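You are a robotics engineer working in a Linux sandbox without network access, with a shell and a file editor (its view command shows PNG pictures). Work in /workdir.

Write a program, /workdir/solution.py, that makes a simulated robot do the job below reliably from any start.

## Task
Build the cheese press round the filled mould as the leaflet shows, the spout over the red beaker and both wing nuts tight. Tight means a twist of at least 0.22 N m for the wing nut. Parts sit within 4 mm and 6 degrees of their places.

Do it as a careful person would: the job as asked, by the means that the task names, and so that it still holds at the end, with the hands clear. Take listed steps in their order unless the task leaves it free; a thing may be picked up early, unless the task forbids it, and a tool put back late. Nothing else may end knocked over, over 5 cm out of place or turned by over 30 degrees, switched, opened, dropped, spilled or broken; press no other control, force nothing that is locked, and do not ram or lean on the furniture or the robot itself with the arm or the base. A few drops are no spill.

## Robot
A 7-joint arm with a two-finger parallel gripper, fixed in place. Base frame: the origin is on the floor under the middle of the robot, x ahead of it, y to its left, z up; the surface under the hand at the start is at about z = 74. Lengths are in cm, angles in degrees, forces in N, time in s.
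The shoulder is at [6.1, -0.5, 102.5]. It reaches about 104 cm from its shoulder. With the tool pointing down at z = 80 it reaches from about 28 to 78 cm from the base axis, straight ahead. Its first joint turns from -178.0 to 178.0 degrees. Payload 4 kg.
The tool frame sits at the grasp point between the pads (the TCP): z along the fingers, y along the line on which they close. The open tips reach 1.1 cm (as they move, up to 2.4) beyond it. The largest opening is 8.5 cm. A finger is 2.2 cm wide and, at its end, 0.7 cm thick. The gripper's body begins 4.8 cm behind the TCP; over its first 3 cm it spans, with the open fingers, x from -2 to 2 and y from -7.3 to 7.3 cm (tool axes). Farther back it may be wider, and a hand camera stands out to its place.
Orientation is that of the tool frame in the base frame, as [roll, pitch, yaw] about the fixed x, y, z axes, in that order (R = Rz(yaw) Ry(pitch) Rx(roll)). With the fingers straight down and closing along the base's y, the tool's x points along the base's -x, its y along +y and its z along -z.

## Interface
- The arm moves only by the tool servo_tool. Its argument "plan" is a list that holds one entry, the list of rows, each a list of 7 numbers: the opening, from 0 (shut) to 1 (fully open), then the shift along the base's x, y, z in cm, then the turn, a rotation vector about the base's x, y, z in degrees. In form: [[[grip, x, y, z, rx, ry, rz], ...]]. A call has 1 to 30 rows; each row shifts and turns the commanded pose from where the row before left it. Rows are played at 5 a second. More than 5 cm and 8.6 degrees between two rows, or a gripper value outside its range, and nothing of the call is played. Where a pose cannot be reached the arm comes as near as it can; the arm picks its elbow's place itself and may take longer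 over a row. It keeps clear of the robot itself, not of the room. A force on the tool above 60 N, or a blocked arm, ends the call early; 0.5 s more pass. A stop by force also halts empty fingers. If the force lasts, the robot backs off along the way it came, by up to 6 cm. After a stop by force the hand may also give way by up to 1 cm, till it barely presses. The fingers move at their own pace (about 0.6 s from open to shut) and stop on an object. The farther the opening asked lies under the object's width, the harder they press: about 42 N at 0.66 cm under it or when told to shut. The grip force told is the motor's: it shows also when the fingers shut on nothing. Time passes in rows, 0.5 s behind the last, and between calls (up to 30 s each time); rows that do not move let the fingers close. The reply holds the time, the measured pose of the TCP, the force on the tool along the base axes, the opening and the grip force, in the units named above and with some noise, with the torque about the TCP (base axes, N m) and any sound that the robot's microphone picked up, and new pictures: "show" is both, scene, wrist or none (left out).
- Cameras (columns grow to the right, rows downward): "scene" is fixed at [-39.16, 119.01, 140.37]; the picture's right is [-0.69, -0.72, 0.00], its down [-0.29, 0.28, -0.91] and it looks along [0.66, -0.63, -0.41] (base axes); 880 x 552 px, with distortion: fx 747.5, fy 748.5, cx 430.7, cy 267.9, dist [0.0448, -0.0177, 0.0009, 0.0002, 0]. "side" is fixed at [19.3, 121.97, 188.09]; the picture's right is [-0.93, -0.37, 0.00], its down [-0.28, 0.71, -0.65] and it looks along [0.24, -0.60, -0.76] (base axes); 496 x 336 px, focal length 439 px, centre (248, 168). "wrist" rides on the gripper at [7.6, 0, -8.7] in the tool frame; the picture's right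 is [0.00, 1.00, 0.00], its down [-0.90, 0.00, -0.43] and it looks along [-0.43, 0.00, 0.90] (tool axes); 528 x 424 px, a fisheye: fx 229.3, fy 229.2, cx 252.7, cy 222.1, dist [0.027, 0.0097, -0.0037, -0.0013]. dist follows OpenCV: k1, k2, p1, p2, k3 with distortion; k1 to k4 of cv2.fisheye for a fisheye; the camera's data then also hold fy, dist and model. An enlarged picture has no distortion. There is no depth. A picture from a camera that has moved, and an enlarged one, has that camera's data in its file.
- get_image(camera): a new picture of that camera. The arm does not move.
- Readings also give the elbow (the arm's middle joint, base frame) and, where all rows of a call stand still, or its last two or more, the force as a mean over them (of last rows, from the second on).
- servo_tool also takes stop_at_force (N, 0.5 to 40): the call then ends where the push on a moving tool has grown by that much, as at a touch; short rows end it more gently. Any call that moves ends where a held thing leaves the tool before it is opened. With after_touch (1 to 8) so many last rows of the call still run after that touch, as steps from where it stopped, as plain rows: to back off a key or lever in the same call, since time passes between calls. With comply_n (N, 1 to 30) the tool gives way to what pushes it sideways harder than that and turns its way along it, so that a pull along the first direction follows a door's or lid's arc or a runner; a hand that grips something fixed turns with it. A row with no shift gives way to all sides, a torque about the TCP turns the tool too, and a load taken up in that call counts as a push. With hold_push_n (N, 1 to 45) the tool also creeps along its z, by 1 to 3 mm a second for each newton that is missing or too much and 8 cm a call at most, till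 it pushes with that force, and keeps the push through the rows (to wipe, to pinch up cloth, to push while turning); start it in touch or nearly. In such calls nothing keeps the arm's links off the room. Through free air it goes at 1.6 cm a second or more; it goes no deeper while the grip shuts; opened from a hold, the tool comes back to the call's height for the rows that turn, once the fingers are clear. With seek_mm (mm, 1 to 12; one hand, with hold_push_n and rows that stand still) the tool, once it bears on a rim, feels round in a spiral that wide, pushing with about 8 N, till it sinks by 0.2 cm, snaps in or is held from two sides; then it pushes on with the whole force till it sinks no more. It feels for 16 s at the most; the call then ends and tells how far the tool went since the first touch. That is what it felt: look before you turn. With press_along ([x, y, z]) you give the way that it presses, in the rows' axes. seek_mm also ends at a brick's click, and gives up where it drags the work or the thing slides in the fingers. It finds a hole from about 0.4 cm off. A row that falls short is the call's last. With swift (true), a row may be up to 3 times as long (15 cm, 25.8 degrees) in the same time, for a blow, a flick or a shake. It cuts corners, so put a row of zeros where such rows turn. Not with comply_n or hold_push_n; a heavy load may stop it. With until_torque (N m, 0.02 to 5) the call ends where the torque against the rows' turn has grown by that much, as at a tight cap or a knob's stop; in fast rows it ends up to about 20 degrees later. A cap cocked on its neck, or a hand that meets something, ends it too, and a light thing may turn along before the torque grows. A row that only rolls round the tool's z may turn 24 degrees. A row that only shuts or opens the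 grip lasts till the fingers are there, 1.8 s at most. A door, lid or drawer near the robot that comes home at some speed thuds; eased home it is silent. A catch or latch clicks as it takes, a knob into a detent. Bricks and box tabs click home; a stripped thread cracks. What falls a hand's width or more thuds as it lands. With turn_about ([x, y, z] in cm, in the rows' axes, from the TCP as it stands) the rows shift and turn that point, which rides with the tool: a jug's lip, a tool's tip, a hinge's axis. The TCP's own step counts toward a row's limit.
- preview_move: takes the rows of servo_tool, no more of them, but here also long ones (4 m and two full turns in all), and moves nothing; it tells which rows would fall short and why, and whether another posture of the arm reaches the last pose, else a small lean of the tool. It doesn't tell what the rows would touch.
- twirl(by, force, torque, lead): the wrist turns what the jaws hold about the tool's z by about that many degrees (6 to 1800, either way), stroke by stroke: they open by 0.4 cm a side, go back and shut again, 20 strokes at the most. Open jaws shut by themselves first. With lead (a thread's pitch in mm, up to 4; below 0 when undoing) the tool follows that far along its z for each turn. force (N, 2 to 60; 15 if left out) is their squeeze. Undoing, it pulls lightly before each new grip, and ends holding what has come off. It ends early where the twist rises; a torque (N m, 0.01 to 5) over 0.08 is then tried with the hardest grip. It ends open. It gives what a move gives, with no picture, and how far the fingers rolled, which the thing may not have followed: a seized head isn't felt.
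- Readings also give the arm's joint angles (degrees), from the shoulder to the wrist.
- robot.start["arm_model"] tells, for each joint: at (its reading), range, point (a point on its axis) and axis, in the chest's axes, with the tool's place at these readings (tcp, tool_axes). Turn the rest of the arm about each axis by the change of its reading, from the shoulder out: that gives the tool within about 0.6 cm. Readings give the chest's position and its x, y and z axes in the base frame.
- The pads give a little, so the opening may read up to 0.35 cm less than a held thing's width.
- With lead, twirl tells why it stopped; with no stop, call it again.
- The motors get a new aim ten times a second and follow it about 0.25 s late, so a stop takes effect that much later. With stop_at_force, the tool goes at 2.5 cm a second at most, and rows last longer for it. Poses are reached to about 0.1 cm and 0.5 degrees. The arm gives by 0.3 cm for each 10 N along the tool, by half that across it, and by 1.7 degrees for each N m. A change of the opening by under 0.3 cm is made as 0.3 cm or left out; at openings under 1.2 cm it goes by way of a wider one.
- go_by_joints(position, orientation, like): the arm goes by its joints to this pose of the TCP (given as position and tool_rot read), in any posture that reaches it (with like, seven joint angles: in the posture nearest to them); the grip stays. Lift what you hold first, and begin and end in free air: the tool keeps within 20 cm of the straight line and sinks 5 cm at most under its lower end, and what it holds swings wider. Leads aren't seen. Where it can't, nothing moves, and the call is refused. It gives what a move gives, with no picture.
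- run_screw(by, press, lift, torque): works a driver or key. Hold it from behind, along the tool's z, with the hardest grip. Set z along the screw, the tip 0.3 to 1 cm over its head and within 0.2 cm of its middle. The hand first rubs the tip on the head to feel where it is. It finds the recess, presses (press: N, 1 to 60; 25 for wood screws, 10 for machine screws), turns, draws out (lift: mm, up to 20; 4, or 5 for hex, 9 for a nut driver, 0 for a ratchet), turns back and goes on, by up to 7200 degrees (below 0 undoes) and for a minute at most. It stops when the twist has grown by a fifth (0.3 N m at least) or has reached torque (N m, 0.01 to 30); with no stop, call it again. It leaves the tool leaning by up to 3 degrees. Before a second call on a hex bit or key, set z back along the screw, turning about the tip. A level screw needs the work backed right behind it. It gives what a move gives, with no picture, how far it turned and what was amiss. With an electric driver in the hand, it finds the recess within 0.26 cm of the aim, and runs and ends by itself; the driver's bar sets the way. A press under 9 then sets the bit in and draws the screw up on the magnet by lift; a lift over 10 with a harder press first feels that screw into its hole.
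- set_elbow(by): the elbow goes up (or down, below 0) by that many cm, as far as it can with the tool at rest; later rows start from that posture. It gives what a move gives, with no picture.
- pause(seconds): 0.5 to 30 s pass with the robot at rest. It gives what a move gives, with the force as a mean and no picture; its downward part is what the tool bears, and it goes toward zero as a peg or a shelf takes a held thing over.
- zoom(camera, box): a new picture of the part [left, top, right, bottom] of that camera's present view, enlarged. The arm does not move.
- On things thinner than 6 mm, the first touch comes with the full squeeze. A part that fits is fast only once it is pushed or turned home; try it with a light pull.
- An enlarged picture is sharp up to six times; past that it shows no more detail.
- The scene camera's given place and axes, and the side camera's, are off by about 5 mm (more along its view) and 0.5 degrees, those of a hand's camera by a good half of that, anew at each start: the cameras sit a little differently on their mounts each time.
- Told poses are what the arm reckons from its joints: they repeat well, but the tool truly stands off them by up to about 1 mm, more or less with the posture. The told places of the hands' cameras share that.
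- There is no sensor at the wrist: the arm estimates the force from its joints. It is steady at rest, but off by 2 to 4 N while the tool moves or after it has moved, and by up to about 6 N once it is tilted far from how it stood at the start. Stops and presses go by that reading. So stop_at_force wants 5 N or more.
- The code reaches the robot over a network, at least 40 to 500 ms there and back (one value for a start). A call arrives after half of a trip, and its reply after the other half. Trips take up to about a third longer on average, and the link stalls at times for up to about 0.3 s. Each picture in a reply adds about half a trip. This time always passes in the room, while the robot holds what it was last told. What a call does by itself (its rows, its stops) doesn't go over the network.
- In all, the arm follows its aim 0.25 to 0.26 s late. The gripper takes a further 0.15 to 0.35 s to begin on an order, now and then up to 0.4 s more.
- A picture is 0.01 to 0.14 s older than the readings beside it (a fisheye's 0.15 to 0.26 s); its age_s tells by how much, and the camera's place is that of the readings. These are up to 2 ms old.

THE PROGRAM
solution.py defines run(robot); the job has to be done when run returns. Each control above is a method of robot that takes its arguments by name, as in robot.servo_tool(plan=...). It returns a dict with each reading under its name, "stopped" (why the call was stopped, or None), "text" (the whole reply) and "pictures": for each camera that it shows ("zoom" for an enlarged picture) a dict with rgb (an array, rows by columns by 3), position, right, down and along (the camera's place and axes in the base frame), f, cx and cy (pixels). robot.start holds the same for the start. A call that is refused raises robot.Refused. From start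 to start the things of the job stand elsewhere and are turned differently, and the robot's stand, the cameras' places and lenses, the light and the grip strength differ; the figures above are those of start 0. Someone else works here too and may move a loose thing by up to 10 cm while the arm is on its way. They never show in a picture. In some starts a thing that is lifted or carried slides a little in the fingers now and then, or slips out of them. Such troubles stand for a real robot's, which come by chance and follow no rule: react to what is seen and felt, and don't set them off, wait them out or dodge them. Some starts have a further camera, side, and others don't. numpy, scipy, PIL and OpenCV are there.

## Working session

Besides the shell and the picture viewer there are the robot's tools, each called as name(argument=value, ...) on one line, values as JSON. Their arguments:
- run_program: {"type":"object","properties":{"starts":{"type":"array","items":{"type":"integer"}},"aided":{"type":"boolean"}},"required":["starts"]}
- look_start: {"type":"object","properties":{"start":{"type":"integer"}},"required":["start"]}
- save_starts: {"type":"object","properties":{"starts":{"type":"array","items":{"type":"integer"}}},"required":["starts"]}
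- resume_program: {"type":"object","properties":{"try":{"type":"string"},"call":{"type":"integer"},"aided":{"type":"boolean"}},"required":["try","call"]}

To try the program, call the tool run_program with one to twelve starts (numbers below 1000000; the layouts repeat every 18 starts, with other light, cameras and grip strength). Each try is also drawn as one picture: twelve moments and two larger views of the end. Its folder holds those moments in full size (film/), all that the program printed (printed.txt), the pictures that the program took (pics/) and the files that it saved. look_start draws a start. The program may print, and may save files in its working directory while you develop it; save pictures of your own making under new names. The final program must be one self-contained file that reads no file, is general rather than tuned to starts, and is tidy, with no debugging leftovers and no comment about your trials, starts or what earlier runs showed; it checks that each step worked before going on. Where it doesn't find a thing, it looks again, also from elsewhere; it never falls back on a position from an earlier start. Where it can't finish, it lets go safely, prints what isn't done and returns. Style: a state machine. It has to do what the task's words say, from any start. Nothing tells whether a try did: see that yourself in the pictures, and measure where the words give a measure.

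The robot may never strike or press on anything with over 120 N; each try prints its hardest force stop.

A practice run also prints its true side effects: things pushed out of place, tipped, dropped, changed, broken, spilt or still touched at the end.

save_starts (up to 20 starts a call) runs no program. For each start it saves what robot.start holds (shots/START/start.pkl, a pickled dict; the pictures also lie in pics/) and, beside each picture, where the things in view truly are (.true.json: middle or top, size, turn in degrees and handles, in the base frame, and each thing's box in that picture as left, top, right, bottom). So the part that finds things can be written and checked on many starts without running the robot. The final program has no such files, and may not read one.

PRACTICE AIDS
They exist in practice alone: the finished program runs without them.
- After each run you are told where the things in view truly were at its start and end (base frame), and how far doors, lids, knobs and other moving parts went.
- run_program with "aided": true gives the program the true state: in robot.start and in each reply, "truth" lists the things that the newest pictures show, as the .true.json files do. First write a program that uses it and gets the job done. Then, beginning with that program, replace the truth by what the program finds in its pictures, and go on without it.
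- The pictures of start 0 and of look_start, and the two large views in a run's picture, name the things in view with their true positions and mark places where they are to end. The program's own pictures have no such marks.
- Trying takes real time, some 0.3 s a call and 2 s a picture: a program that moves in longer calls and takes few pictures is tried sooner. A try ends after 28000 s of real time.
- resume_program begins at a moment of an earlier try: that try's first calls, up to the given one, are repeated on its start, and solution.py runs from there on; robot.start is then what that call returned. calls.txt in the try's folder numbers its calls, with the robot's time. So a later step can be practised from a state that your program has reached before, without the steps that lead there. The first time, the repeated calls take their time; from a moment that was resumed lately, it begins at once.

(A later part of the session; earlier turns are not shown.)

```bash
cd /workdir && cat src/a_geom.py src/b_view.py
```

```text
from functools import cached_property, lru_cache

import cv2
import numpy as np
from scipy.sparse.csgraph import dijkstra
from scipy.spatial.transform import Rotation

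UP = np.array([0.0, 0.0, 1.0])


# ---------------------------------------------------------------- geometry

def vec(*values):
    return np.array(values, float)


def norm(v):
    return float(np.linalg.norm(v))


def unit(v):
    return v / np.maximum(np.linalg.norm(v, axis=-1, keepdims=True), 1e-9)


def wrap(angle, period=360.0):
    return (angle + period / 2) % period - period / 2


def heading(v):
    return float(np.degrees(np.arctan2(v[1], v[0])))


def toward(azimuth):
    return vec(np.cos(np.radians(azimuth)), np.sin(np.radians(azimuth)), 0)


def turn(*rotvec):
    return Rotation.from_rotvec(rotvec, degrees=True).as_matrix()


def rotvec_of(R):
    return Rotation.from_matrix(R).as_rotvec(degrees=True)


class Pose:
    """A rigid frame: origin p, axes R."""

    def __init__(self, p, R=None):
        self.p = np.array(p, float)
        self.R = np.eye(3) if R is None else R

    def __matmul__(self, other):
        if isinstance(other, Pose):
            return Pose(self.R @ other.p + self.p, self.R @ other.R)
        return np.asarray(other, float) @ self.R.T + self.p

    def inv(self):
        return Pose(-self.R.T @ self.p, self.R.T)

    def moved(self, shift):
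        return Pose(self.p + shift, self.R)

    @property
    def yaw(self):
        return heading(self.R[:, 0])

    @property
    def lean(self):
        return float(np.degrees(np.arccos(np.clip(self.R[2, 2], -1, 1))))


def upright(p, yaw=0.0):
    return Pose(p, turn(0, 0, yaw))


# Edges are arrays of rows [point, tangent].

def segment(a, b, count=None):
    a, b = np.array(a, float), np.array(b, float)
    count = count or int(np.ceil(4.5 * np.sqrt(norm(b - a))))
    points = a + np.outer((np.arange(count) + 0.5) / count, b - a)
    return np.hstack([points, np.tile(unit(b - a), (count, 1))])


def circle(radius, z, centre=(0, 0)):
    count = int(36 * np.sqrt(radius))
    a = np.linspace(0, 2 * np.pi, count, endpoint=False)
    return np.c_[centre[0] + radius * np.cos(a), centre[1] + radius * np.sin(a), np.full(count, z),
                 -np.sin(a), np.cos(a), np.zeros(count)]


def placed(pose, edges):
    return np.hstack([pose @ edges[:, :3], edges[:, 3:] @ pose.R.T])


# ---------------------------------------------------------------- solids

SKIN = 0.04


class Solid:
    """A plane shape drawn out from z0 to z1 in a frame of its own."""

    def __init__(self, z0, z1, frame):
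        self.z0, self.z1 = z0, z1
        self.frame = frame or Pose((0, 0, 0))
        self.into = self.frame.inv()

    def distance(self, points):
        local = self.into @ points
        side = self.side_distance(local[..., :2])
        level = np.maximum(self.z0 - local[..., 2], local[..., 2] - self.z1)
        return np.hypot(np.maximum(side, 0), np.maximum(level, 0)) + np.minimum(np.maximum(side, level), 0)

    def hides(self, eye, points):
        """Which sight lines from the eye to the points pass through the solid."""
        eye = self.into @ eye
        sight = self.into @ points - eye
        rise = np.where(abs(sight[:, 2]) < 1e-9, 1e-9, sight[:, 2])
        a, b = (self.z0 + SKIN - eye[2]) / rise, (self.z1 - SKIN - eye[2]) / rise
        enter, leave = np.maximum(np.minimum(a, b), 0), np.minimum(np.maximum(a, b), 1)
        return (enter < leave) & self.crossed(eye[:2], sight[:, :2], enter, leave)

    def edges(self, eye):
        return placed(self.frame, np.vstack(self.lines(self.into @ eye)))

    @cached_property
    def points(self):
        return self.edges(vec(40, 30, 50))[:, :3]


class Tube(Solid):
    def __init__(self, outer, z0, z1, inner=0.0, frame=None):
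        super().__init__(z0, z1, frame)
        self.outer, self.inner = outer, inner

    def side_distance(self, flat):
        radius = np.hypot(flat[..., 0], flat[..., 1])
        return np.maximum(radius - self.outer, self.inner - radius if self.inner else -np.inf)

    def crossed(self, eye, sight, enter, leave):
        nearest = np.clip(-(sight @ eye) / np.maximum((sight ** 2).sum(1), 1e-9), enter, leave)
        near, first, last = (np.hypot(*(eye + t[:, None] * sight).T) for t in (nearest, enter, leave))
        return (near < self.outer - SKIN) & (np.maximum(first, last) > (self.inner and self.inner + SKIN))

    def lines(self, eye):
        lines = [circle(radius, z) for radius in (self.outer, self.inner) if radius for z in (self.z0, self.z1)]
        if norm(eye[:2]) > 1.1 * self.outer:
            half = np.degrees(np.arccos(self.outer / norm(eye[:2])))
            for side in (-1, 1):
                foot = self.outer * toward(heading(eye) + side * half)
                lines.append(segment(foot + self.z0 * UP, foot + self.z1 * UP))
        return lines


class Prism(Solid):
    """A convex polygon, its corners given anticlockwise."""

    def __init__(self, corners, z0, z1, frame=None):
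        super().__init__(z0, z1, frame)
        self.corners = np.array(corners, float)
        self.normals = unit(np.roll(self.corners, -1, 0) - self.corners)[:, ::-1] * [1, -1]
        self.offsets = (self.normals * self.corners).sum(1)

    def side_distance(self, flat):
        return (flat @ self.normals.T - self.offsets).max(-1)

    def crossed(self, eye, sight, enter, leave):
        outward = sight @ self.normals.T
        t = (self.offsets - SKIN - self.normals @ eye) / np.where(abs(outward) < 1e-9, 1e-9, outward)
        inward = outward <= -1e-9
        return np.maximum(enter, np.where(inward, t, 0).max(1)) < np.minimum(leave, np.where(inward, 1, t).min(1))

    def lines(self, eye):
        lines = []
        for a, b in zip(self.corners, np.roll(self.corners, -1, 0)):
            lines += [segment((*a, z), (*b, z)) for z in (self.z0, self.z1)]
            if len(self.corners) == 4:
                lines.append(segment((*a, self.z0), (*a, self.z1)))
        return lines


def box(x0, x1, y0, y1, z0, z1):
    return Prism([(x0, y0), (x1, y0), (x1, y1), (x0, y1)], z0, z1)


class Shape:
    """Solids that move together. Marks are further edges on them; faint solids show no clear edges."""

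    def __init__(self, solids, marks=(), faint=()):
        self.solids, self.marks, self.clear = solids + list(faint), list(marks), solids

    @cached_property
    def points(self):
        return np.vstack([solid.points for solid in self.solids])

    @cached_property
    def bounds(self):
        return self.points.min(0), self.points.max(0)

    def distance(self, points):
        return np.min([solid.distance(points) for solid in self.solids], axis=0)

    def hides(self, eye, points):
        return np.any([np.zeros(len(points), bool)] + [solid.hides(eye, points) for solid in self.solids], axis=0)

    def edges(self, eye):
        """The edges that the eye sees."""
        edges = np.vstack([solid.edges(eye) for solid in self.clear] + self.marks)
        return edges[~self.hides(eye, edges[:, :3])]


class Thing:
    """A shape at a pose. It can stand in a larger shape like a solid."""

    def __init__(self, kind, pose):
        self.kind, self.pose = kind, pose

    @property
    def points(self):
        return self.pose @ self.kind.points

    def distance(self, points):
        return self.kind.distance(self.pose.inv() @ points)

    def hides(self, eye, points):
        into = self.pose.inv()
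        return self.kind.hides(into @ eye, into @ points)

    def edges(self, eye):
        return placed(self.pose, self.kind.edges(self.pose.inv() @ eye))


# ---------------------------------------------------------------- pictures

MODEL_ERROR = 0.012
FINE = (0.25, 0.15, 0.08, 0.06)


class View:
    """An undistorted picture with the true place of its camera."""

    def __init__(self, picture, camera, hand):
        self.rgb = picture["rgb"]
        self.f, self.centre = picture["f"], vec(picture["cx"], picture["cy"]) - 0.5
        self.camera, self.hand = camera, hand
        self.image = cv2.GaussianBlur(np.sqrt(self.rgb.astype(np.float32) * 255), (0, 0), 0.7)
        self.blurred = {}
        self.size = vec(self.rgb.shape[1], self.rgb.shape[0])

    def project(self, points):
        local = (points - self.camera.p) @ self.camera.R
        return self.f * local[..., :2] / np.maximum(local[..., 2:], 0.1) + self.centre

    def rays(self, pixels):
        flat = (pixels - self.centre) / self.f
        return unit(np.concatenate([flat, np.ones(flat.shape[:-1] + (1,))], -1) @ self.camera.R.T)

    def on_level(self, pixels, z):
        rays = self.rays(np.asarray(pixels, float))
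        return self.camera.p + rays * ((z - self.camera.p[2]) / rays[..., 2:])

    def pixels_per_cm(self, point):
        return self.f / max(0.1, (point - self.camera.p) @ self.camera.R[:, 2])

    def shows(self, points, obstacles=()):
        """Which points are in the picture, hidden neither by the hand nor by the obstacles."""
        pixels = self.project(points)
        seen = np.all((pixels > 3) & (pixels < self.size - 4), 1)
        seen &= (points - self.camera.p) @ self.camera.R[:, 2] > 1
        for thing in self.hand + list(obstacles):
            seen[seen] = ~thing.hides(self.camera.p, points[seen])
        return seen

    @cached_property
    def colours(self):
        """Masks of the colour classes, judged against the table's green in the same picture."""
        logs = np.log(cv2.GaussianBlur(self.rgb, (0, 0), 0.7).astype(np.float32) + 8)
        tints = np.dstack([logs[..., 0] - logs[..., 1], logs[..., 2] - logs[..., 1], logs[..., 1]])
        green = (tints[..., 0] < -0.08) & (tints[..., 1] < -0.02) & (tints[..., 2] > 3.8)
        tints -= np.median(tints[green], 0) if green.mean() > 0.01 else vec(-0.23, -0.12, 5.1)
        red, blue, light = tints.transpose(2, 0, 1)
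        wood = (red > 0.3) & (red < 0.78) & (blue < 0.04)
        return {"table": (red < 0.08) & (abs(blue + 0.02) < 0.08),
                "red": red > 0.66,
                "blue": (blue > 0.2) & (red < 0.08),
                "light wood": wood & (light - blue > 0.12),
                "dark wood": wood & (light - blue < 0.2),
                "brass": (red > 0.15) & (red < 0.55) & (blue < -0.04) & (light > -0.6),
                "pale": (red > 0.09) & (red < 0.34) & (blue > -0.2) & (light > -0.55),
                "black": (light < -0.35) & (blue > 0.05) & (red < 0.25)}

    def covered(self, things):
        """A mask of the pixels that these things cover."""
        mask = np.zeros(self.rgb.shape[:2], np.uint8)
        for thing in things:
            for solid in thing.kind.solids:
                points = thing.pose @ solid.points
                points = points[(points - self.camera.p) @ self.camera.R[:, 2] > 1]
                if len(points):
                    cv2.fillConvexPoly(mask, cv2.convexHull(np.round(self.project(points)).astype(np.int32)), 1)
        return cv2.dilate(mask, np.ones((3, 3))) > 0

    def normals(self, edges):
        along = unit(self.project(edges[:, :3] + 0.01 * edges[:, 3:]) - self.project(edges[:, :3]))
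        return along[:, ::-1] * [-1, 1]

    def edge_offsets(self, edges, radius):
        """For each edge point the nearby image edge across it: its pixel, normal and strength."""
        pixels, normals = self.project(edges[:, :3]), self.normals(edges)
        steps = np.arange(-radius - 1, radius + 1.01, 0.5)
        line = pixels[:, None] + steps[:, None] * normals[:, None]
        along = (normals[:, ::-1] * [1, -1])[:, None]
        profile = sum(sample(self.image, line + k * along) for k in (-1.5, 0, 1.5)) / 3
        strength = np.linalg.norm(profile[:, 2:] - profile[:, :-2], axis=2)
        steps, middle = steps[2:-2], strength[:, 1:-1]
        peak = (middle >= strength[:, :-2]) & (middle > strength[:, 2:])
        merit = peak * np.sqrt(middle) * np.exp(-(steps / radius) ** 2)
        rows, best = np.arange(len(edges)), merit.argmax(1)
        left, top, right = (strength[rows, best + k] for k in range(3))
        offset = steps[best] + 0.25 * (left - right) / np.minimum(left - 2 * top + right, -1e-6)
        found = peak[rows, best]
        return pixels + (offset * found)[:, None] * normals, normals, top * found

    def edge_scores(self, edges, shifts, blur):
        """How well the edges lie on image edges at each of the given shifts in space."""
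        if blur not in self.blurred:
            self.blurred[blur] = cv2.GaussianBlur(self.image, (0, 0), blur)
        image = self.blurred[blur]
        across, scores = self.normals(edges) * blur, []
        for some in np.array_split(shifts, 1 + len(shifts) // 5000):
            pixels = self.project(edges[None, :, :3] + some[:, None])
            contrast = np.linalg.norm(sample(image, pixels + across) - sample(image, pixels - across), axis=2)
            scores.append((contrast / (contrast + 25)).mean(1))
        return np.concatenate(scores)


def sample(image, pixels):
    """Interpolated image values at an array of pixels of two dimensions."""
    return cv2.remap(image, np.ascontiguousarray(pixels, np.float32), None, cv2.INTER_LINEAR,
                     borderMode=cv2.BORDER_REPLICATE)


def visible_edges(view, shape, pose, obstacles=()):
    edges = shape.edges(pose.inv() @ view.camera.p)
    return edges[view.shows(pose @ edges[:, :3], obstacles)]


def best_shift(views, shape, pose, shifts, blur, obstacles=()):
    """The pose, moved by that one of the shifts which puts its edges best on those in the views."""
    scores = -1e-3 * np.linalg.norm(shifts, axis=1)
    for view in views:
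        edges = placed(pose, visible_edges(view, shape, pose, obstacles))
        if len(edges):
            pixels = max(1.0, blur * view.pixels_per_cm(edges[:, :3].mean(0)))
            scores += view.edge_scores(edges[::1 + len(edges) // 250], shifts, pixels)
    return pose.moved(shifts[scores.argmax()])


def best_turn(view, shape, pose, yaws, obstacles=()):
    """The pose, turned about the vertical by that one of the yaws which suits the view best."""
    def score(trial):
        edges = placed(trial, visible_edges(view, shape, trial, obstacles))
        return view.edge_scores(edges, np.zeros((1, 3)), 1.5)[0] if len(edges) else 0

    return max((Pose(pose.p, turn(0, 0, yaw) @ pose.R) for yaw in yaws), key=score)


def adjust(views, shape, posed, x, spread, obstacles, reaches):
    """Adjusts the numbers x till the shape's edges, at posed(x, view), lie on those in the views.

    spread holds how far each number is expected to be from 0, reaches how far, in cm, edges are
    sought in each round. Gives x and its support: the share of the edge points that found an edge."""
    def misses(y):
        return np.concatenate([((view.project(posed(y, view) @ points) - pixels) * normals).sum(1)
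                               for view, points, pixels, normals in matches])

    support = 0.0
    for reach in reaches:
        matches, rows = [], [np.zeros((0, 3))]
        for view in views:
            edges = visible_edges(view, shape, posed(x, view), obstacles)
            if len(edges):
                seen = placed(posed(x, view), edges)
                scale = view.pixels_per_cm(seen[:, :3].mean(0))
                radius = np.clip(round(reach * scale), 2, 14)
                pixels, normals, strength = view.edge_offsets(seen, radius)
                matches.append((view, edges[:, :3], pixels, normals))
                trust = 20 / len(edges) / (0.1 + (MODEL_ERROR * scale) ** 2)
                rows.append([(found, trust, radius / 4) for found in np.clip((strength - 2) / 6, 0, 1)])
        found, trust, tolerance = np.vstack(rows).T
        if len(found) < 15:
            return x, 0.0
        for _ in range(4):
            miss = misses(x)
            slope = np.transpose([(misses(x + step) - miss) * 1e3 for step in np.diag(spread) * 1e-3])
            weighted = slope.T * (found * trust / (1 + (miss / tolerance) ** 2))
            x = x - spread * np.linalg.solve(weighted @ slope + np.eye(len(x)), weighted @ miss + x / spread)
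        support = float(np.mean((abs(misses(x)) < 2.6 * tolerance) & (found > 0.3)))
    return x, support


def fit_pose(views, shape, pose, spread, obstacles=(), expected=None, basis=None, reaches=FINE):
    """The pose near this one that suits the views best, and its support.

    spread tells how far it may be from the expected pose, along and about the axes of the basis."""
    expected = expected or pose
    basis = basis or Pose(expected.p)
    relative = basis.inv() @ expected
    change = basis.inv() @ pose @ relative.inv()

    def posed(x, _=None):
        return basis @ nudge(x) @ relative

    best, support = adjust(views, shape, posed, np.r_[change.p, rotvec_of(change.R)], spread, obstacles, reaches)
    return posed(best), support


def nudge(x):
    return Pose(x[:3], turn(*x[3:6]))


def lattice(*ranges, step):
    """The points of a grid that spans plus and minus the ranges."""
    axes = [np.arange(-(size // step), size // step + 1) * step for size in ranges]
    return np.stack(np.meshgrid(*axes), -1).reshape(-1, len(ranges))
```

```bash
cd /workdir && cat src/c_hand.py src/d_arm.py
```

```text
# ---------------------------------------------------------------- the hand

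FULL_OPENING = 8.54
PAD_HALF_WIDTH = 1.1


def tip_reach(opening):
    """How far the finger tips stand beyond the TCP at this opening."""
    return np.sqrt(5.75 ** 2 - (opening / 2 - 0.57) ** 2) - 3.3


def hand_axes(azimuth, tilt=0.0):
    """Fingers down with the camera toward the azimuth; a tilt points the fingers that way too."""
    return turn(0, 0, azimuth) @ turn(0, -tilt, 0) @ np.diag([1.0, -1.0, -1.0])


def hand_azimuth(R):
    return heading(R[:, 1]) + 90


def pad_edges():
    """The edges of the fully open pads that the hand's camera sees."""
    parts = []
    for side in (-1, 1):
        face, rubber, back = side * (FULL_OPENING / 2 + vec(0, 0.155, 0.662))
        parts += [segment((1.1, rubber, -2.4), (1.1, rubber, 0.6), 20),
                  segment((1.1, back, -2.4), (1.1, back, -0.3), 14),
                  segment((1.1, rubber, -2.657), (1.1, back, -2.657), 10),
                  segment((-1.1, face, -2.0), (-1.1, face, 0.6), 20),
                  segment((-0.6, face, 1.1), (0.6, face, 1.1), 14),
                  segment((1.0, rubber, 0.879), (1.0, back, 0.879), 10)]
    return np.vstack(parts)


@lru_cache(maxsize=None)
def hand_shape(opening):
    """The hand in the tool frame, as far as it stands in its camera's way."""
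    tip, half = tip_reach(opening), opening / 2
    solids = [box(-4, 2.15, -4.2, 4.2, -14, -4.65)]
    for side in (-1, 1):
        for x, inner, outer, rear, front in ((1.21, half - 0.1, half + 0.79, tip - 3.9, tip + 0.1),
                                             (0.89, half, half + 1.49, tip - 3.9, tip - 0.36),
                                             (2.15, half - 0.14, half + 4.0, -9.0, tip - 3.45),
                                             (2.15, half / 2, half + 0.1, -9.0, tip - 5.0)):
            solids.append(box(-x, x, *sorted((side * inner, side * outer)), rear, front))
    return Shape(solids)


@lru_cache(maxsize=None)
def hand_spheres(opening):
    """The hand and wrist as rows [centre, radius] in the tool frame; all but the pads have some margin."""
    tip, half = tip_reach(opening), opening / 2
    swing = tip - 1.1
    rows = [(0, 0, -z, 3.9) for z in (11, 14, 17)] + [(0, 0, -z, 4.8) for z in (21, 26, 31)]
    rows += [(0, y, z, 2.1) for y in (-1.7, 0, 1.7) for z in (-6.8, -8.5)]
    rows += [(-4.6, y, z, 1.4) for y in (-0.9, 0.9) for z in (-8.5, -9.7, -10.9)]
    rows += [(8.1, 0, -9.6, 2.9), (5.4, 0, -11.2, 1.2)] + [(6.2, y, -14.6, 2.0) for y in (-2.8, 0, 2.8)]
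    pads = []
    for side in (-1, 1):
        pads += [(x, side * (half + 0.35), tip - z, 0.35) for x in (-0.75, 0, 0.75) for z in (0.35, 1.1, 2, 3.2)]
        pads += [(0, side * (half + 0.65), tip - z, 0.75) for z in (1.3, 2.3, 3.3)]
        for x in (-0.9, 0.9):
            rows += [(x * 1.3, side * (half + 0.8), tip - 4.4, 0.9), (x, side * (half + 2.4), tip - 5.0, 0.85),
                     (x, side * (half / 2 + 4.3), 1.4 * swing - 6.9, 0.85), (x, side * 6.1, 2 * swing - 8.7, 0.85)]
    return np.vstack([pads, np.add(rows, (0, 0, 0, 0.3))])


# ---------------------------------------------------------------- the arm

TOLD_MOUNT = Pose((7.635, 0, -8.67), turn(0, -25.5, 0) @ turn(0, 0, 90))


class Setback(Exception):
    """A step did not go as it should; the state machine decides what follows."""


class Arm:
    """Moves, grips and takes pictures, and knows which poses it can reach."""

    def __init__(self, robot):
        self.robot = robot
        start = robot.start
        points = np.array(start["arm_model"]["point"])
        self.shoulder = vec(*start["chest position"]) + vec(*points[0, :2], points[1, 2])
        self.upper, self.fore = norm(points[3] - points[1]), norm(points[5] - points[3])
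        self.hand = norm(start["arm_model"]["tcp"] - points[5])
        self.lens = start["pictures"]["wrist"]
        self.opening, self.mount = FULL_OPENING, TOLD_MOUNT
        self.offset, self.bias = Pose((0, 0, 0)), np.zeros(3)
        self.read(start)
        self.aim = self.tool

    def read(self, reply):
        self.reply = reply
        told = Pose(reply["position"], Rotation.from_euler("xyz", reply["tool_rot"], degrees=True).as_matrix())
        self.tool = told.moved(self.bias) @ self.offset
        self.width, self.joints = reply["width"], vec(*reply["joint angles"])
        self.force, self.torque = vec(*reply["contact_force"]), vec(*reply["torque"])
        return reply

    # reach

    def bearing(self, point):
        return heading(point - self.shoulder)

    def posture(self, points, axes, bend=1):
        """Wrist, elbow and joint angles for arrays of tool poses, with the elbow on top.

        The wrist can be bent either way for the same pose: bend is the sign of the sixth joint."""
        wrist = points - self.hand * axes[:, :, 2]
        span = np.linalg.norm(wrist - self.shoulder, axis=1)
        line = unit(wrist - self.shoulder)
        left = unit(np.cross(UP, line))
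        cosine = np.clip((self.upper ** 2 + span ** 2 - self.fore ** 2) / (2 * self.upper * span), -1, 1)[:, None]
        upper = cosine * line + np.sqrt(1 - cosine ** 2) * np.cross(line, left)
        elbow = self.shoulder + self.upper * upper
        fore = unit(wrist - elbow)
        hinge = bend * unit(np.cross(fore, axes[:, :, 2]) + 1e-6 * left)

        def angle(a, b, axis):
            return np.degrees(np.arctan2((np.cross(a, b) * axis).sum(-1), (a * b).sum(-1)))

        joints = np.c_[np.degrees(np.arctan2(line[:, 1], line[:, 0])), angle(UP, upper, left), 0 * span,
                       angle(upper, fore, left), -angle(left, hinge, fore), angle(fore, axes[:, :, 2], hinge),
                       -angle(hinge, -axes[:, :, 1], axes[:, :, 2])]
        return wrist, elbow, joints

    def joints_at(self, pose, bend):
        return self.posture(pose.p[None], pose.R[None], bend)[2][0]

    def bend(self):
        """The way in which the wrist is bent now."""
        return min((1, -1), key=lambda bend: norm((self.joints - self.joints_at(self.tool, bend))[4:]))

    def slack(self, points, axes, bend=None):
        """How far each tool pose is inside the arm's limits, in about cm; below 0 it is out of reach.

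        With no bend given, the wrist may be bent either way."""
        if not bend:
            return np.maximum(self.slack(points, axes, 1), self.slack(points, axes, -1))
        wrist, _, joints = self.posture(points, axes, bend)
        span = np.linalg.norm(wrist - self.shoulder, axis=1)
        return np.min([self.upper + self.fore - 0.7 - span, span - 26.5,
                       ([140, 113, 155] - abs(joints[:, 4:])).min(1) / 4], axis=0)

    def slack_at(self, pose, bend=None):
        return float(self.slack(pose.p[None], pose.R[None], bend)[0])

    def roll(self):
        """About how far the last joint has turned the hand from the arm's bearing, where it tells."""
        return self.joints[6] if abs(self.joints[4]) < 90 else None

    def between(self, a, b, step, degrees, roll=None):
        """Poses from a to b, as arrays. Long ways arch round the shoulder, and the hand turns the
        way round that the last joint allows; roll is that joint's angle at a, if known."""
        start, end = self.bearing(a.p), self.bearing(b.p)
        first, last = start + wrap(hand_azimuth(a.R) - start), end + wrap(hand_azimuth(b.R) - end)
        if roll is not None:
            first += 360 * round((start + roll - first) / 360)
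        level = turn(0, 0, -first) @ a.R
        lean = rotvec_of(turn(0, 0, -last) @ b.R @ level.T)
        radii = [norm((pose.p - self.shoulder)[:2]) for pose in (a, b)]
        arches = norm((b.p - a.p)[:2]) > 12
        length = norm(b.p - a.p)
        if arches:
            length = norm(vec(np.radians(end - start) * max(radii), radii[1] - radii[0], b.p[2] - a.p[2]))
        count = int(max(1, np.ceil(length / step), np.ceil(np.hypot(last - first, norm(lean)) / degrees)))
        t = np.linspace(0, 1, count + 1)[:, None]
        axes = (Rotation.from_rotvec((first + t * (last - first)) * UP, degrees=True)
                * Rotation.from_rotvec(t * lean, degrees=True)).as_matrix() @ level
        points = a.p + t * (b.p - a.p)
        if arches:
            angle = np.radians(start + t * (end - start))
            points[:, :2] = self.shoulder[:2] + (radii[0] + t * np.diff(radii)) * np.c_[np.cos(angle), np.sin(angle)]
        return points, axes

    # motion

    def play(self, points, axes, rest=0, **options):
        """Leads the tool through the poses. Gives whether a stop ended it early."""
        grip = self.opening / FULL_OPENING
        turns = Rotation.from_matrix(axes[1:] @ axes[:-1].transpose(0, 2, 1)).as_rotvec(degrees=True)
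        shifts = np.diff(points + axes @ self.offset.inv().p, axis=0)
        rows = np.c_[np.full(len(turns), grip), shifts, turns].tolist() + [[grip] + [0.0] * 6] * rest
        for first in range(0, len(rows), 30):
            reply = self.read(self.robot.servo_tool(plan=[rows[first:first + 30]], **options))
            if reply["stopped"] or "out of reach" in reply["text"]:
                self.aim = self.tool
                if "row's line" in (reply["stopped"] or ""):
                    line = unit(points[-1] - points[0])
                    self.aim = Pose(points[0] + line * (line @ (self.tool.p - points[0])), axes[-1])
                return True
        self.aim = Pose(points[-1], axes[-1])
        return False

    def move(self, *goals, step=3.5, degrees=8.2, **options):
        """Moves from goal to goal, halting briefly at each. Gives whether a stop ended it early."""
        legs = [self.between(a, b, step, degrees, None if index else self.roll())
                for index, (a, b) in enumerate(zip((self.aim,) + goals, goals))]
        return self.play(np.vstack([leg[0] for leg in legs]), np.vstack([leg[1] for leg in legs]), **options)

    def go(self, *goals, **options):
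        """Moves through free air, where the arm's reading tells how well it follows its aim."""
        if self.move(*goals, rest=2, **options):
            raise Setback("the arm was stopped on its way: " + (self.reply["stopped"] or "out of reach"))
        twist = rotvec_of(self.tool.R @ self.aim.R.T)
        self.aim = Pose((self.aim.p + 2 * self.tool.p) / 3, turn(*(twist / 2)) @ self.aim.R)

    def settle(self, goal):
        """Goes to a near goal and corrects till the tool reads as being there."""
        for _ in range(3):
            self.go(goal, step=1.2)
            if norm(self.tool.p - goal.p) < 0.025:
                break

    def feel(self, goal, force, step, enough=0.0):
        """Moves toward the goal till something holds the tool up. Gives how far short it stays."""
        short = np.inf
        while self.move(goal, step=step, stop_at_force=force):
            before, short = short, norm(self.aim.p - goal.p)
            if short < enough or short > before - 0.12:
                return short
        return 0.0

    def swing(self, centre, degrees, sink, **options):
        """Turns the tool about the vertical through the centre while it sinks. Gives whether a stop ended it early."""
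        t = np.linspace(0, 1, 2 + int(abs(degrees) / 8.3))[:, None]
        turns = Rotation.from_rotvec(t * degrees * UP, degrees=True).as_matrix()
        return self.play(centre + turns @ (self.aim.p - centre) - t * sink * UP, turns @ self.aim.R, **options)

    def raise_elbow(self):
        top = self.posture(self.tool.p[None], self.tool.R[None])[1][0]
        if norm(self.reply["elbow"] - top) > 14:
            self.read(self.robot.set_elbow(by=30))
            self.aim = self.tool

    def unwind(self, goal):
        """Goes by the joints to a pose high over the table, with the wrist bent the usual way."""
        told = goal @ self.offset.inv()
        self.read(self.robot.go_by_joints(position=told.p.tolist(), like=self.joints_at(goal, 1).tolist(),
                                          orientation=Rotation.from_matrix(told.R).as_euler("xyz", degrees=True).tolist()))
        self.aim = self.tool

    def pause(self, seconds):
        self.read(self.robot.pause(seconds=seconds))

    def grip(self, opening):
        self.opening = float(np.clip(opening, 0, FULL_OPENING))
        self.read(self.robot.servo_tool(plan=[[[self.opening / FULL_OPENING] + [0.0] * 6]]))

    # pictures

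    def zoom(self, box):
        height, width = self.lens["rgb"].shape[:2]
        box = np.clip(np.round(box), 0, [width, height, width, height]).astype(int).tolist()
        picture = self.robot.zoom(camera="wrist", box=box)["pictures"]["zoom"]
        told = camera_of(picture) @ TOLD_MOUNT.inv()
        drift = told.p - self.reply["position"] - self.bias
        self.bias, self.aim, self.tool = self.bias + drift, self.aim.moved(drift), told @ self.offset
        camera, hand = self.sight(self.tool)
        return View(picture, camera, [hand])

    def look_at(self, points, margin):
        """An enlarged picture that holds these points, as far as it can, with a margin in cm."""
        local = (self.tool @ self.mount).inv() @ np.atleast_2d(points)
        ahead = unit(local)[:, 2] > 0.55
        local = local[ahead] if ahead.any() else vec(0, 0, 3 * margin + 1)[None]
        ring = margin * np.array([toward(a) for a in range(0, 360, 45)])
        local = (local[:, None] + ring).reshape(-1, 3)
        lens = self.lens
        matrix = np.array([[lens["f"], 0, lens["cx"]], [0, lens["fy"], lens["cy"]], [0, 0, 1]])
        pixels = cv2.fisheye.distortPoints((local[:, :2] / local[:, 2:])[None], matrix, vec(*lens["dist"]))[0]
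        low, high = pixels.min(0), pixels.max(0)
        half = np.clip((high - low) / 2, 30, 190)
        return self.zoom([*((low + high) / 2 - half), *((low + high) / 2 + half)])

    def sight(self, tool):
        """Where the camera is with the tool at this pose, and the hand that stands in its way."""
        return tool @ self.mount, Thing(hand_shape(round(self.width, 1)), tool)

    def sees(self, points, tool, obstacles=()):
        """Which of the points the camera would see with the tool at this pose."""
        camera, hand = self.sight(tool)
        seen = unit(camera.inv() @ points)[:, 2] > 0.62
        for thing in [hand, *obstacles]:
            seen[seen] = ~thing.hides(camera.p, points[seen])
        return seen

    def calibrate_camera(self):
        """Finds where the hand's camera truly sits from the edges of the open pads."""
        edges = pad_edges()
        pads = Shape([], [edges])
        views = [self.look_at(self.tool @ edges[edges[:, 1] * side > 0, :3], 1.1) for side in (-1, 1)]
        for view in views:
            view.camera, view.hand = self.mount, []
        shifts = (lattice(0.8, 0.8, 1.0, step=0.06) * [1, 1, 2]) @ self.mount.R.T
        pose = best_shift(views, pads, Pose((0, 0, 0)), shifts, 0.05)
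        pose, support = fit_pose(views, pads, pose, vec(1, 1, 1, 0.4, 0.4, 0.4), reaches=(0.13, 0.08, 0.05, 0.035))
        if support > 0.75:
            self.mount = pose.inv() @ self.mount
        return support > 0.75

    def calibrate_tool(self, views, shape, pose):
        """Finds how the hand stands off its told pose, from views of an upright shape. Gives the shape's pose."""
        def stood(x):
            return pose @ upright(x[6:9], x[9])

        def posed(x, view):
            tool = view.hand[0].pose
            return tool @ nudge(x).inv() @ tool.inv() @ stood(x)

        spread = vec(0.1, 0.1, 0.15, 0.2, 0.2, 0.2, 0.3, 0.3, 0.2, 1)
        best, support = adjust(views, shape, posed, np.zeros(10), spread, (), (0.5, 0.3, 0.15, 0.08, 0.06))
        if support < 0.6:
            raise Setback("the pictures of the base do not agree")
        self.offset, self.aim, self.tool = (frame @ nudge(best) for frame in (self.offset, self.aim, self.tool))
        return stood(best)


def camera_of(picture):
    u, _, v = np.linalg.svd(np.transpose([picture["right"], picture["down"], picture["along"]]))
    return Pose(picture["position"], u @ v)
```

```bash
cd /workdir && cat src/e_parts.py src/f_sight.py
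```

```text
# ---------------------------------------------------------------- the parts

ROD_X, ROD_RADIUS, ROD_TOP = 10.0, 0.39, 23.0
BOARD_TOP = 4.72
NUT_SPAN, PITCH = 4.5, 0.125
STROKE_MARGIN = 12
STANDING = Pose((0, 0, 0))


class Kind(Shape):
    """A part's shape, standing on z = 0, with its colour and the period of its turns about z."""

    def __init__(self, name, colour, period, solids, marks=(), faint=()):
        super().__init__(solids, marks, faint)
        self.name, self.colour, self.period = name, colour, period
        self.radius, self.height = np.hypot(*self.points[:, :2].T).max(), self.points[:, 2].max()
        self.area = cv2.contourArea(cv2.convexHull(self.points[:, :2].astype(np.float32)))
        self.holds, self.lying, self.lying_holds = [], None, []

    @cached_property
    def spheres(self):
        """Rows [centre, radius] that roughly fill the part."""
        step = 1.5 if self.radius > 3 else 0.8
        low, high = self.bounds
        points = lattice(*(high - low + step) / 2, step=step) + (low + high) / 2
        radii = np.minimum(step / 2, 0.35 - self.distance(points))
        edge = self.points[::1 + len(self.points) // 80]
        return np.vstack([np.c_[points, radii][radii > -0.2], np.c_[edge, np.zeros(len(edge))]])

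    def can_lie(self, radius, contact, width, top):
        """Tells that the part may lie on its side, and is then gripped at this place along its axis."""
        self.lying = Pose((0, self.height / 2, radius), turn(90, 0, 0))
        self.lying_holds = holds((0, self.height / 2 - contact), [-90, 90], max(0.2, radius - 1.2), top, width, 1.8, 15)
        for hold in self.lying_holds:
            hold.tool = self.lying.inv() @ hold.tool

    def twins(self, pose):
        """The poses in which the part looks just as in this one."""
        return [pose @ upright((0, 0, 0), yaw) for yaw in range(0, 360, self.period or 15)]


class Hold:
    """Where the tool stands in a part's frame to grip it, and how much that way is disliked."""

    def __init__(self, tool, width, gap, cost):
        self.tool, self.width, self.opening, self.cost = tool, width, width + gap, cost


def hold_at(spot, azimuth, tilt, low, high, width, gap, cost=0.0):
    """A hold on an upright face at the spot, with the pads between the heights low and high."""
    axes = hand_axes(azimuth, tilt)
    points = (lattice(PAD_HALF_WIDTH + 0.01, 0, 1.21, step=0.1) + (tip_reach(width) - 1.2) * UP) @ axes.T
    height = low - points[:, 2].min()
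    middle = points[points[:, 2] + height < high].mean(0)
    return Hold(Pose((spot[0] - middle[0], spot[1] - middle[1], height), axes), width, gap, cost)


def holds(spot, azimuths, low, high, width, gap, best_tilt, cost=0.0):
    return [hold_at(spot, azimuth, tilt, low, high, width, gap, cost + ((tilt - best_tilt) / 22) ** 2)
            for azimuth in azimuths for tilt in (-30, -22, -14, -6, 2, 10, 18, 26, 34, 42, 50, 56, 60, 64, 68)]


class Stroke:
    """How the hand turns a wing nut: from the azimuth first, clockwise through the span, at this tilt.

    Half turns are all made by the wing tips, quarter turns by the tips and the boss in turn."""

    def __init__(self, first, span, tilt):
        self.first, self.span = first, span
        self.tips = hold_at((0, 0), 90, tilt, 0.5, NUT.height, NUT_SPAN, 2.2)
        self.boss = hold_at((0, 0), 0, tilt, 0.3, 1.4, 1.72, 5.0)

    def next(self, nut):
        """The hold for the next stroke, the tool's pose for it, and how far the stroke can turn the nut."""
        behind = (self.first + STROKE_MARGIN - nut.yaw - 90) % self.span
        azimuth = self.first + STROKE_MARGIN - behind
        hold = self.tips if abs(wrap(azimuth - nut.yaw, 180)) > 45 else self.boss
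        tool = upright(nut.p, azimuth - hand_azimuth(hold.tool.R)) @ hold.tool
        return hold, tool, self.span + STROKE_MARGIN - behind


def at(x, y):
    return Pose((x, y, 0))


def bar(name, colour, half_width, thickness, hole):
    return Kind(name, colour, 180, [box(-12.47, 12.47, -half_width, half_width, 0, thickness)],
                [circle(hole, thickness, (x, 0)) for x in (-ROD_X, 0, ROD_X)])


def wing(yaw):
    corners = [(0.8, 0.2), (2.1, 0.78), (2.25, 2.0), (2.17, 2.23), (1.95, 2.35), (1.42, 2.35), (0.8, 1.34)]
    return Prism(corners, -0.2, 0.2, Pose((0, 0, 0), turn(0, 0, yaw) @ turn(90, 0, 0)))


BASE = Kind("base", "light wood", 360,
            [box(-13.5, 13.5, -8.5, 8.5, 0, BOARD_TOP), box(-4.2, 4.2, -16, -8.3, 0, 1.3)]
            + [Tube(ROD_RADIUS, 4, ROD_TOP, frame=at(x, 0)) for x in (-ROD_X, ROD_X)],
            [circle(7.36, BOARD_TOP), circle(2.96, 1.3, (0, -12.1))]
            + [circle(0.31, ROD_TOP + 0.1, (x, 0)) for x in (-ROD_X, ROD_X)])
BEAKER = Kind("beaker", "red", 0, [Tube(2.8, 0, 3.52, 2.49), Tube(2.6, 0, 0.36)], [circle(2.47, 0.37)])
PAN = Kind("pan", "pale", 360, [Tube(7.16, 0, 2.22, 6.93), Tube(7.0, 0, 0.31),
                                Tube(0.37, 7.0, 10.55, frame=Pose((0, 0, 1.26), turn(90, 0, 0)))])
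PLATE = Kind("draining plate", "blue", 180,
             [Tube(6.72, 0, 0.78), Tube(5.29, 0.6, 1.1, 5.1),
              box(5.84, 6.33, -1.18, 1.18, 0.6, 4.15), box(-6.33, -5.84, -1.18, 1.18, 0.6, 4.15)])
MOULD = Kind("mould", "pale", 0, [Tube(5.0, 0, 6.52, 4.68), Tube(4.8, 0.1, 4.2)])
FOLLOWER = Kind("follower", "pale", 0, [Tube(4.6, 0, 1.16)], faint=[Tube(1.1, 1.0, 3.6)])
PUSHER = Kind("pusher", "light wood", 0, [Tube(2.2, 0, 3.27)])
PRESSURE_BAR = bar("pressure bar", "light wood", 1.99, 1.7, 0.47)
TOP_BAR = bar("top bar", "dark wood", 1.96, 1.56, 0.52)
CUP = Kind("spring cup", "black", 0, [Tube(1.495, 0, 1.14, 1.27), Tube(1.35, 0, 0.2, 0.45)])
SPRING = Kind("spring", "pale", 0, [Tube(1.06, 0.1, 3.48, 0.83)])
WASHER = Kind("washer", "brass", 0, [Tube(1.19, 0, 0.68, 0.45)])
NUT = Kind("wing nut", "pale", 180, [Tube(0.86, 0, 1.4, 0.41), wing(0), wing(180)])
GAUGE = Kind("gauge rod", "red", 0, [Tube(0.79, 8.3, 9.75), Tube(0.37, 0, 8.4)])
HOLDER = Kind("gauge holder", "dark wood", 90, [box(-2.48, 2.48, -2.48, 2.48, 0, 3.45)])

BEAKER.holds = holds((0, 0), [0], 1.1, 3.6, 5.6, 2.2, 20) + holds((-0.3, 0), [0], 1.7, 3.6, 5.6, 1.6, 20, cost=1)
PAN.holds = [hold for angle in range(-60, 241, 15)
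             for hold in holds(7.05 * toward(angle), [angle - 90, angle + 90], 0.7, 2.2, 0.3, 2.1, 5)]
PLATE.holds = (holds((6.1, 0), [-90, 90], 1.7, 4.2, 0.5, 1.9, 10)
               + holds((6.1, 0), [0, 180], 1.6, 4.2, 2.4, 2.0, 10, cost=0.5))
MOULD.holds = holds((4.85, 0), [-90, 90], 4.55, 6.6, 0.3, 2.1, 5)
FOLLOWER.holds = holds((0, 0), [0], 1.5, 3.6, 2.2, 2.0, 20)
PUSHER.holds = holds((0, 0), [0], 0.9, 3.4, 4.4, 2.0, 20)
for _bar in (PRESSURE_BAR, TOP_BAR):
    _bar.holds = [hold for x in (-6, -4, -2, 0, 2, 4, 6) for low, gap, cost in ((0.25, 1.8, 0), (0.7, 1.1, 1))
                  for hold in holds((x, 0), [0], low, _bar.height, 4.0, gap, 15, cost + (x / 3) ** 2)]
CUP.holds = holds((0, 0), [0], 0.18, 1.2, 3.0, 1.8, 34)
SPRING.holds = holds((0, 0), [0], 1.3, 3.5, 2.2, 1.8, 34)
WASHER.holds = holds((0, 0), [0], 0.12, 0.8, 2.4, 1.8, 30)
NUT.holds = holds((0, 0), [90], 0.5, NUT.height, NUT_SPAN, 1.8, 10)
GAUGE.holds = holds((0, 0), [0], 8.0, 9.8, 1.6, 1.8, 18)
NUT.can_lie(0.88, 1.85, NUT_SPAN, 1.4)


class Step:
    """A part of the leaflet: its place on the base, the height of the mouth that takes it, and how far
    that mouth may be from its own place."""

    def __init__(self, kind, x, y, z, mouth=ROD_TOP + 0.1, play=0.07):
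        self.kind, self.place, self.depth, self.play = kind, vec(x, y, z), mouth - z, play


def pair(kind, z):
    return [Step(kind, x, 0, z) for x in (-ROD_X, ROD_X)]


STEPS = [Step(BEAKER, 0, -12.1, 0.9, 1.3), Step(PAN, 0, 0, 4.3, BOARD_TOP), Step(PLATE, 0, 0, 4.7, 6.55, 0.2),
         Step(MOULD, 0, 0, 5.4, 5.9, 0.25), Step(FOLLOWER, 0, 0, 9.6, 12.05, 0.3), Step(PUSHER, 0, 0, 10.8, 13.2, 0.3),
         Step(PRESSURE_BAR, 0, 0, 14.2), *pair(CUP, 16.0), *pair(SPRING, 16.25), Step(TOP_BAR, 0, 0, 19.85),
         *pair(WASHER, 21.45), *pair(NUT, 22.9)]


# ---------------------------------------------------------------- finding things

ON_TABLE = vec(0.5, 0.5, 0.01, 0.01, 0.01, 4)


def match_outline(view, field, kind, pixel, level):
    """The score and pose with which the kind's silhouette fits the field best near the pixel.

    The field is 1 on the kind's colour, -1 on bare table and 0 elsewhere."""
    middle = view.on_level(pixel, level)
    cell = float(np.clip(kind.radius / 16, 0.12, 0.6))
    slant = norm((middle - view.camera.p)[:2]) / (view.camera.p[2] - level)
    half = int((kind.radius + min(kind.height, 9) * min(slant, 1.5) / 2) / cell) + 5
    slide = int(max(1.5, 0.6 * kind.radius) / cell)
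    side = np.arange(-half - slide, half + slide + 1) * cell
    ground = middle + np.dstack([*np.meshgrid(side, side), np.zeros((len(side),) * 2)])
    found = cv2.remap(field, view.project(ground).astype(np.float32), None, cv2.INTER_LINEAR)
    window = ground[slide:-slide, slide:-slide]
    best = (-1.0, None)
    for rest in filter(None, (STANDING, kind.lying)):
        period = kind.period if rest is STANDING else 360
        height = min(np.ptp((rest @ kind.points)[:, 2]), 5)
        spot = view.on_level(pixel, level + height / 2) * [1, 1, 0] + level * UP
        for yaw in np.arange(0, period or 1, 5 if kind.radius > 5 else 10):
            pose = upright(spot, yaw) @ rest
            into = pose.inv()
            inside = kind.hides(into @ view.camera.p, into @ window.reshape(-1, 3)).reshape(window.shape[:2])
            around = (cv2.dilate(inside.astype(np.uint8), np.ones((7, 7))) > 0) & ~inside
            if inside.any() and around.any():
                template = (inside / inside.sum() - around / around.sum()).astype(np.float32) / 2
                _, score, _, (column, row) = cv2.minMaxLoc(cv2.matchTemplate(found, template, cv2.TM_CCORR))
                if score > best[0]:
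                    best = (score, pose.moved(vec(column - slide, row - slide, 0) * cell))
    return best


def sightings(view, kinds, level, known):
    """Things of these kinds that stand on the level and are not among the known ones.

    Gives (merit, thing) for each, the best first; silhouette and edges count 1 each at the most."""
    free = ~view.covered(view.hand + list(known))
    table = view.colours["table"] & free
    found = []
    for colour in sorted({kind.colour for kind in kinds}):
        mask = view.colours[colour] & free
        field = mask.astype(np.float32) - (table & ~mask)
        closed = cv2.morphologyEx(mask.astype(np.uint8), cv2.MORPH_CLOSE, np.ones((5, 5)))
        _, labels, stats, pixels = cv2.connectedComponentsWithStats(closed)
        for label in np.flatnonzero(stats[1:, 4] > 25) + 1:
            if view.rays(pixels[label])[2] > -0.35:
                continue
            area = stats[label, 4] / view.pixels_per_cm(view.on_level(pixels[label], level + 1)) ** 2
            rivals = [kind for kind in kinds if kind.colour == colour and 0.3 < area / kind.area < 4.5]
            border = cv2.dilate((labels == label).astype(np.uint8), np.ones((9, 9))) > (labels == label)
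            for kind in rivals if table[border].mean() > 0.2 else ():
                score, pose = match_outline(view, field, kind, pixels[label], level)
                if score > 0.48:
                    pose, support = fit_pose([view], kind, pose, ON_TABLE, known, reaches=(0.5, 0.25, 0.12, 0.07))
                    found.append((score + support, Thing(kind, pose)))
    return sorted(found, key=lambda sighting: -sighting[0])
```

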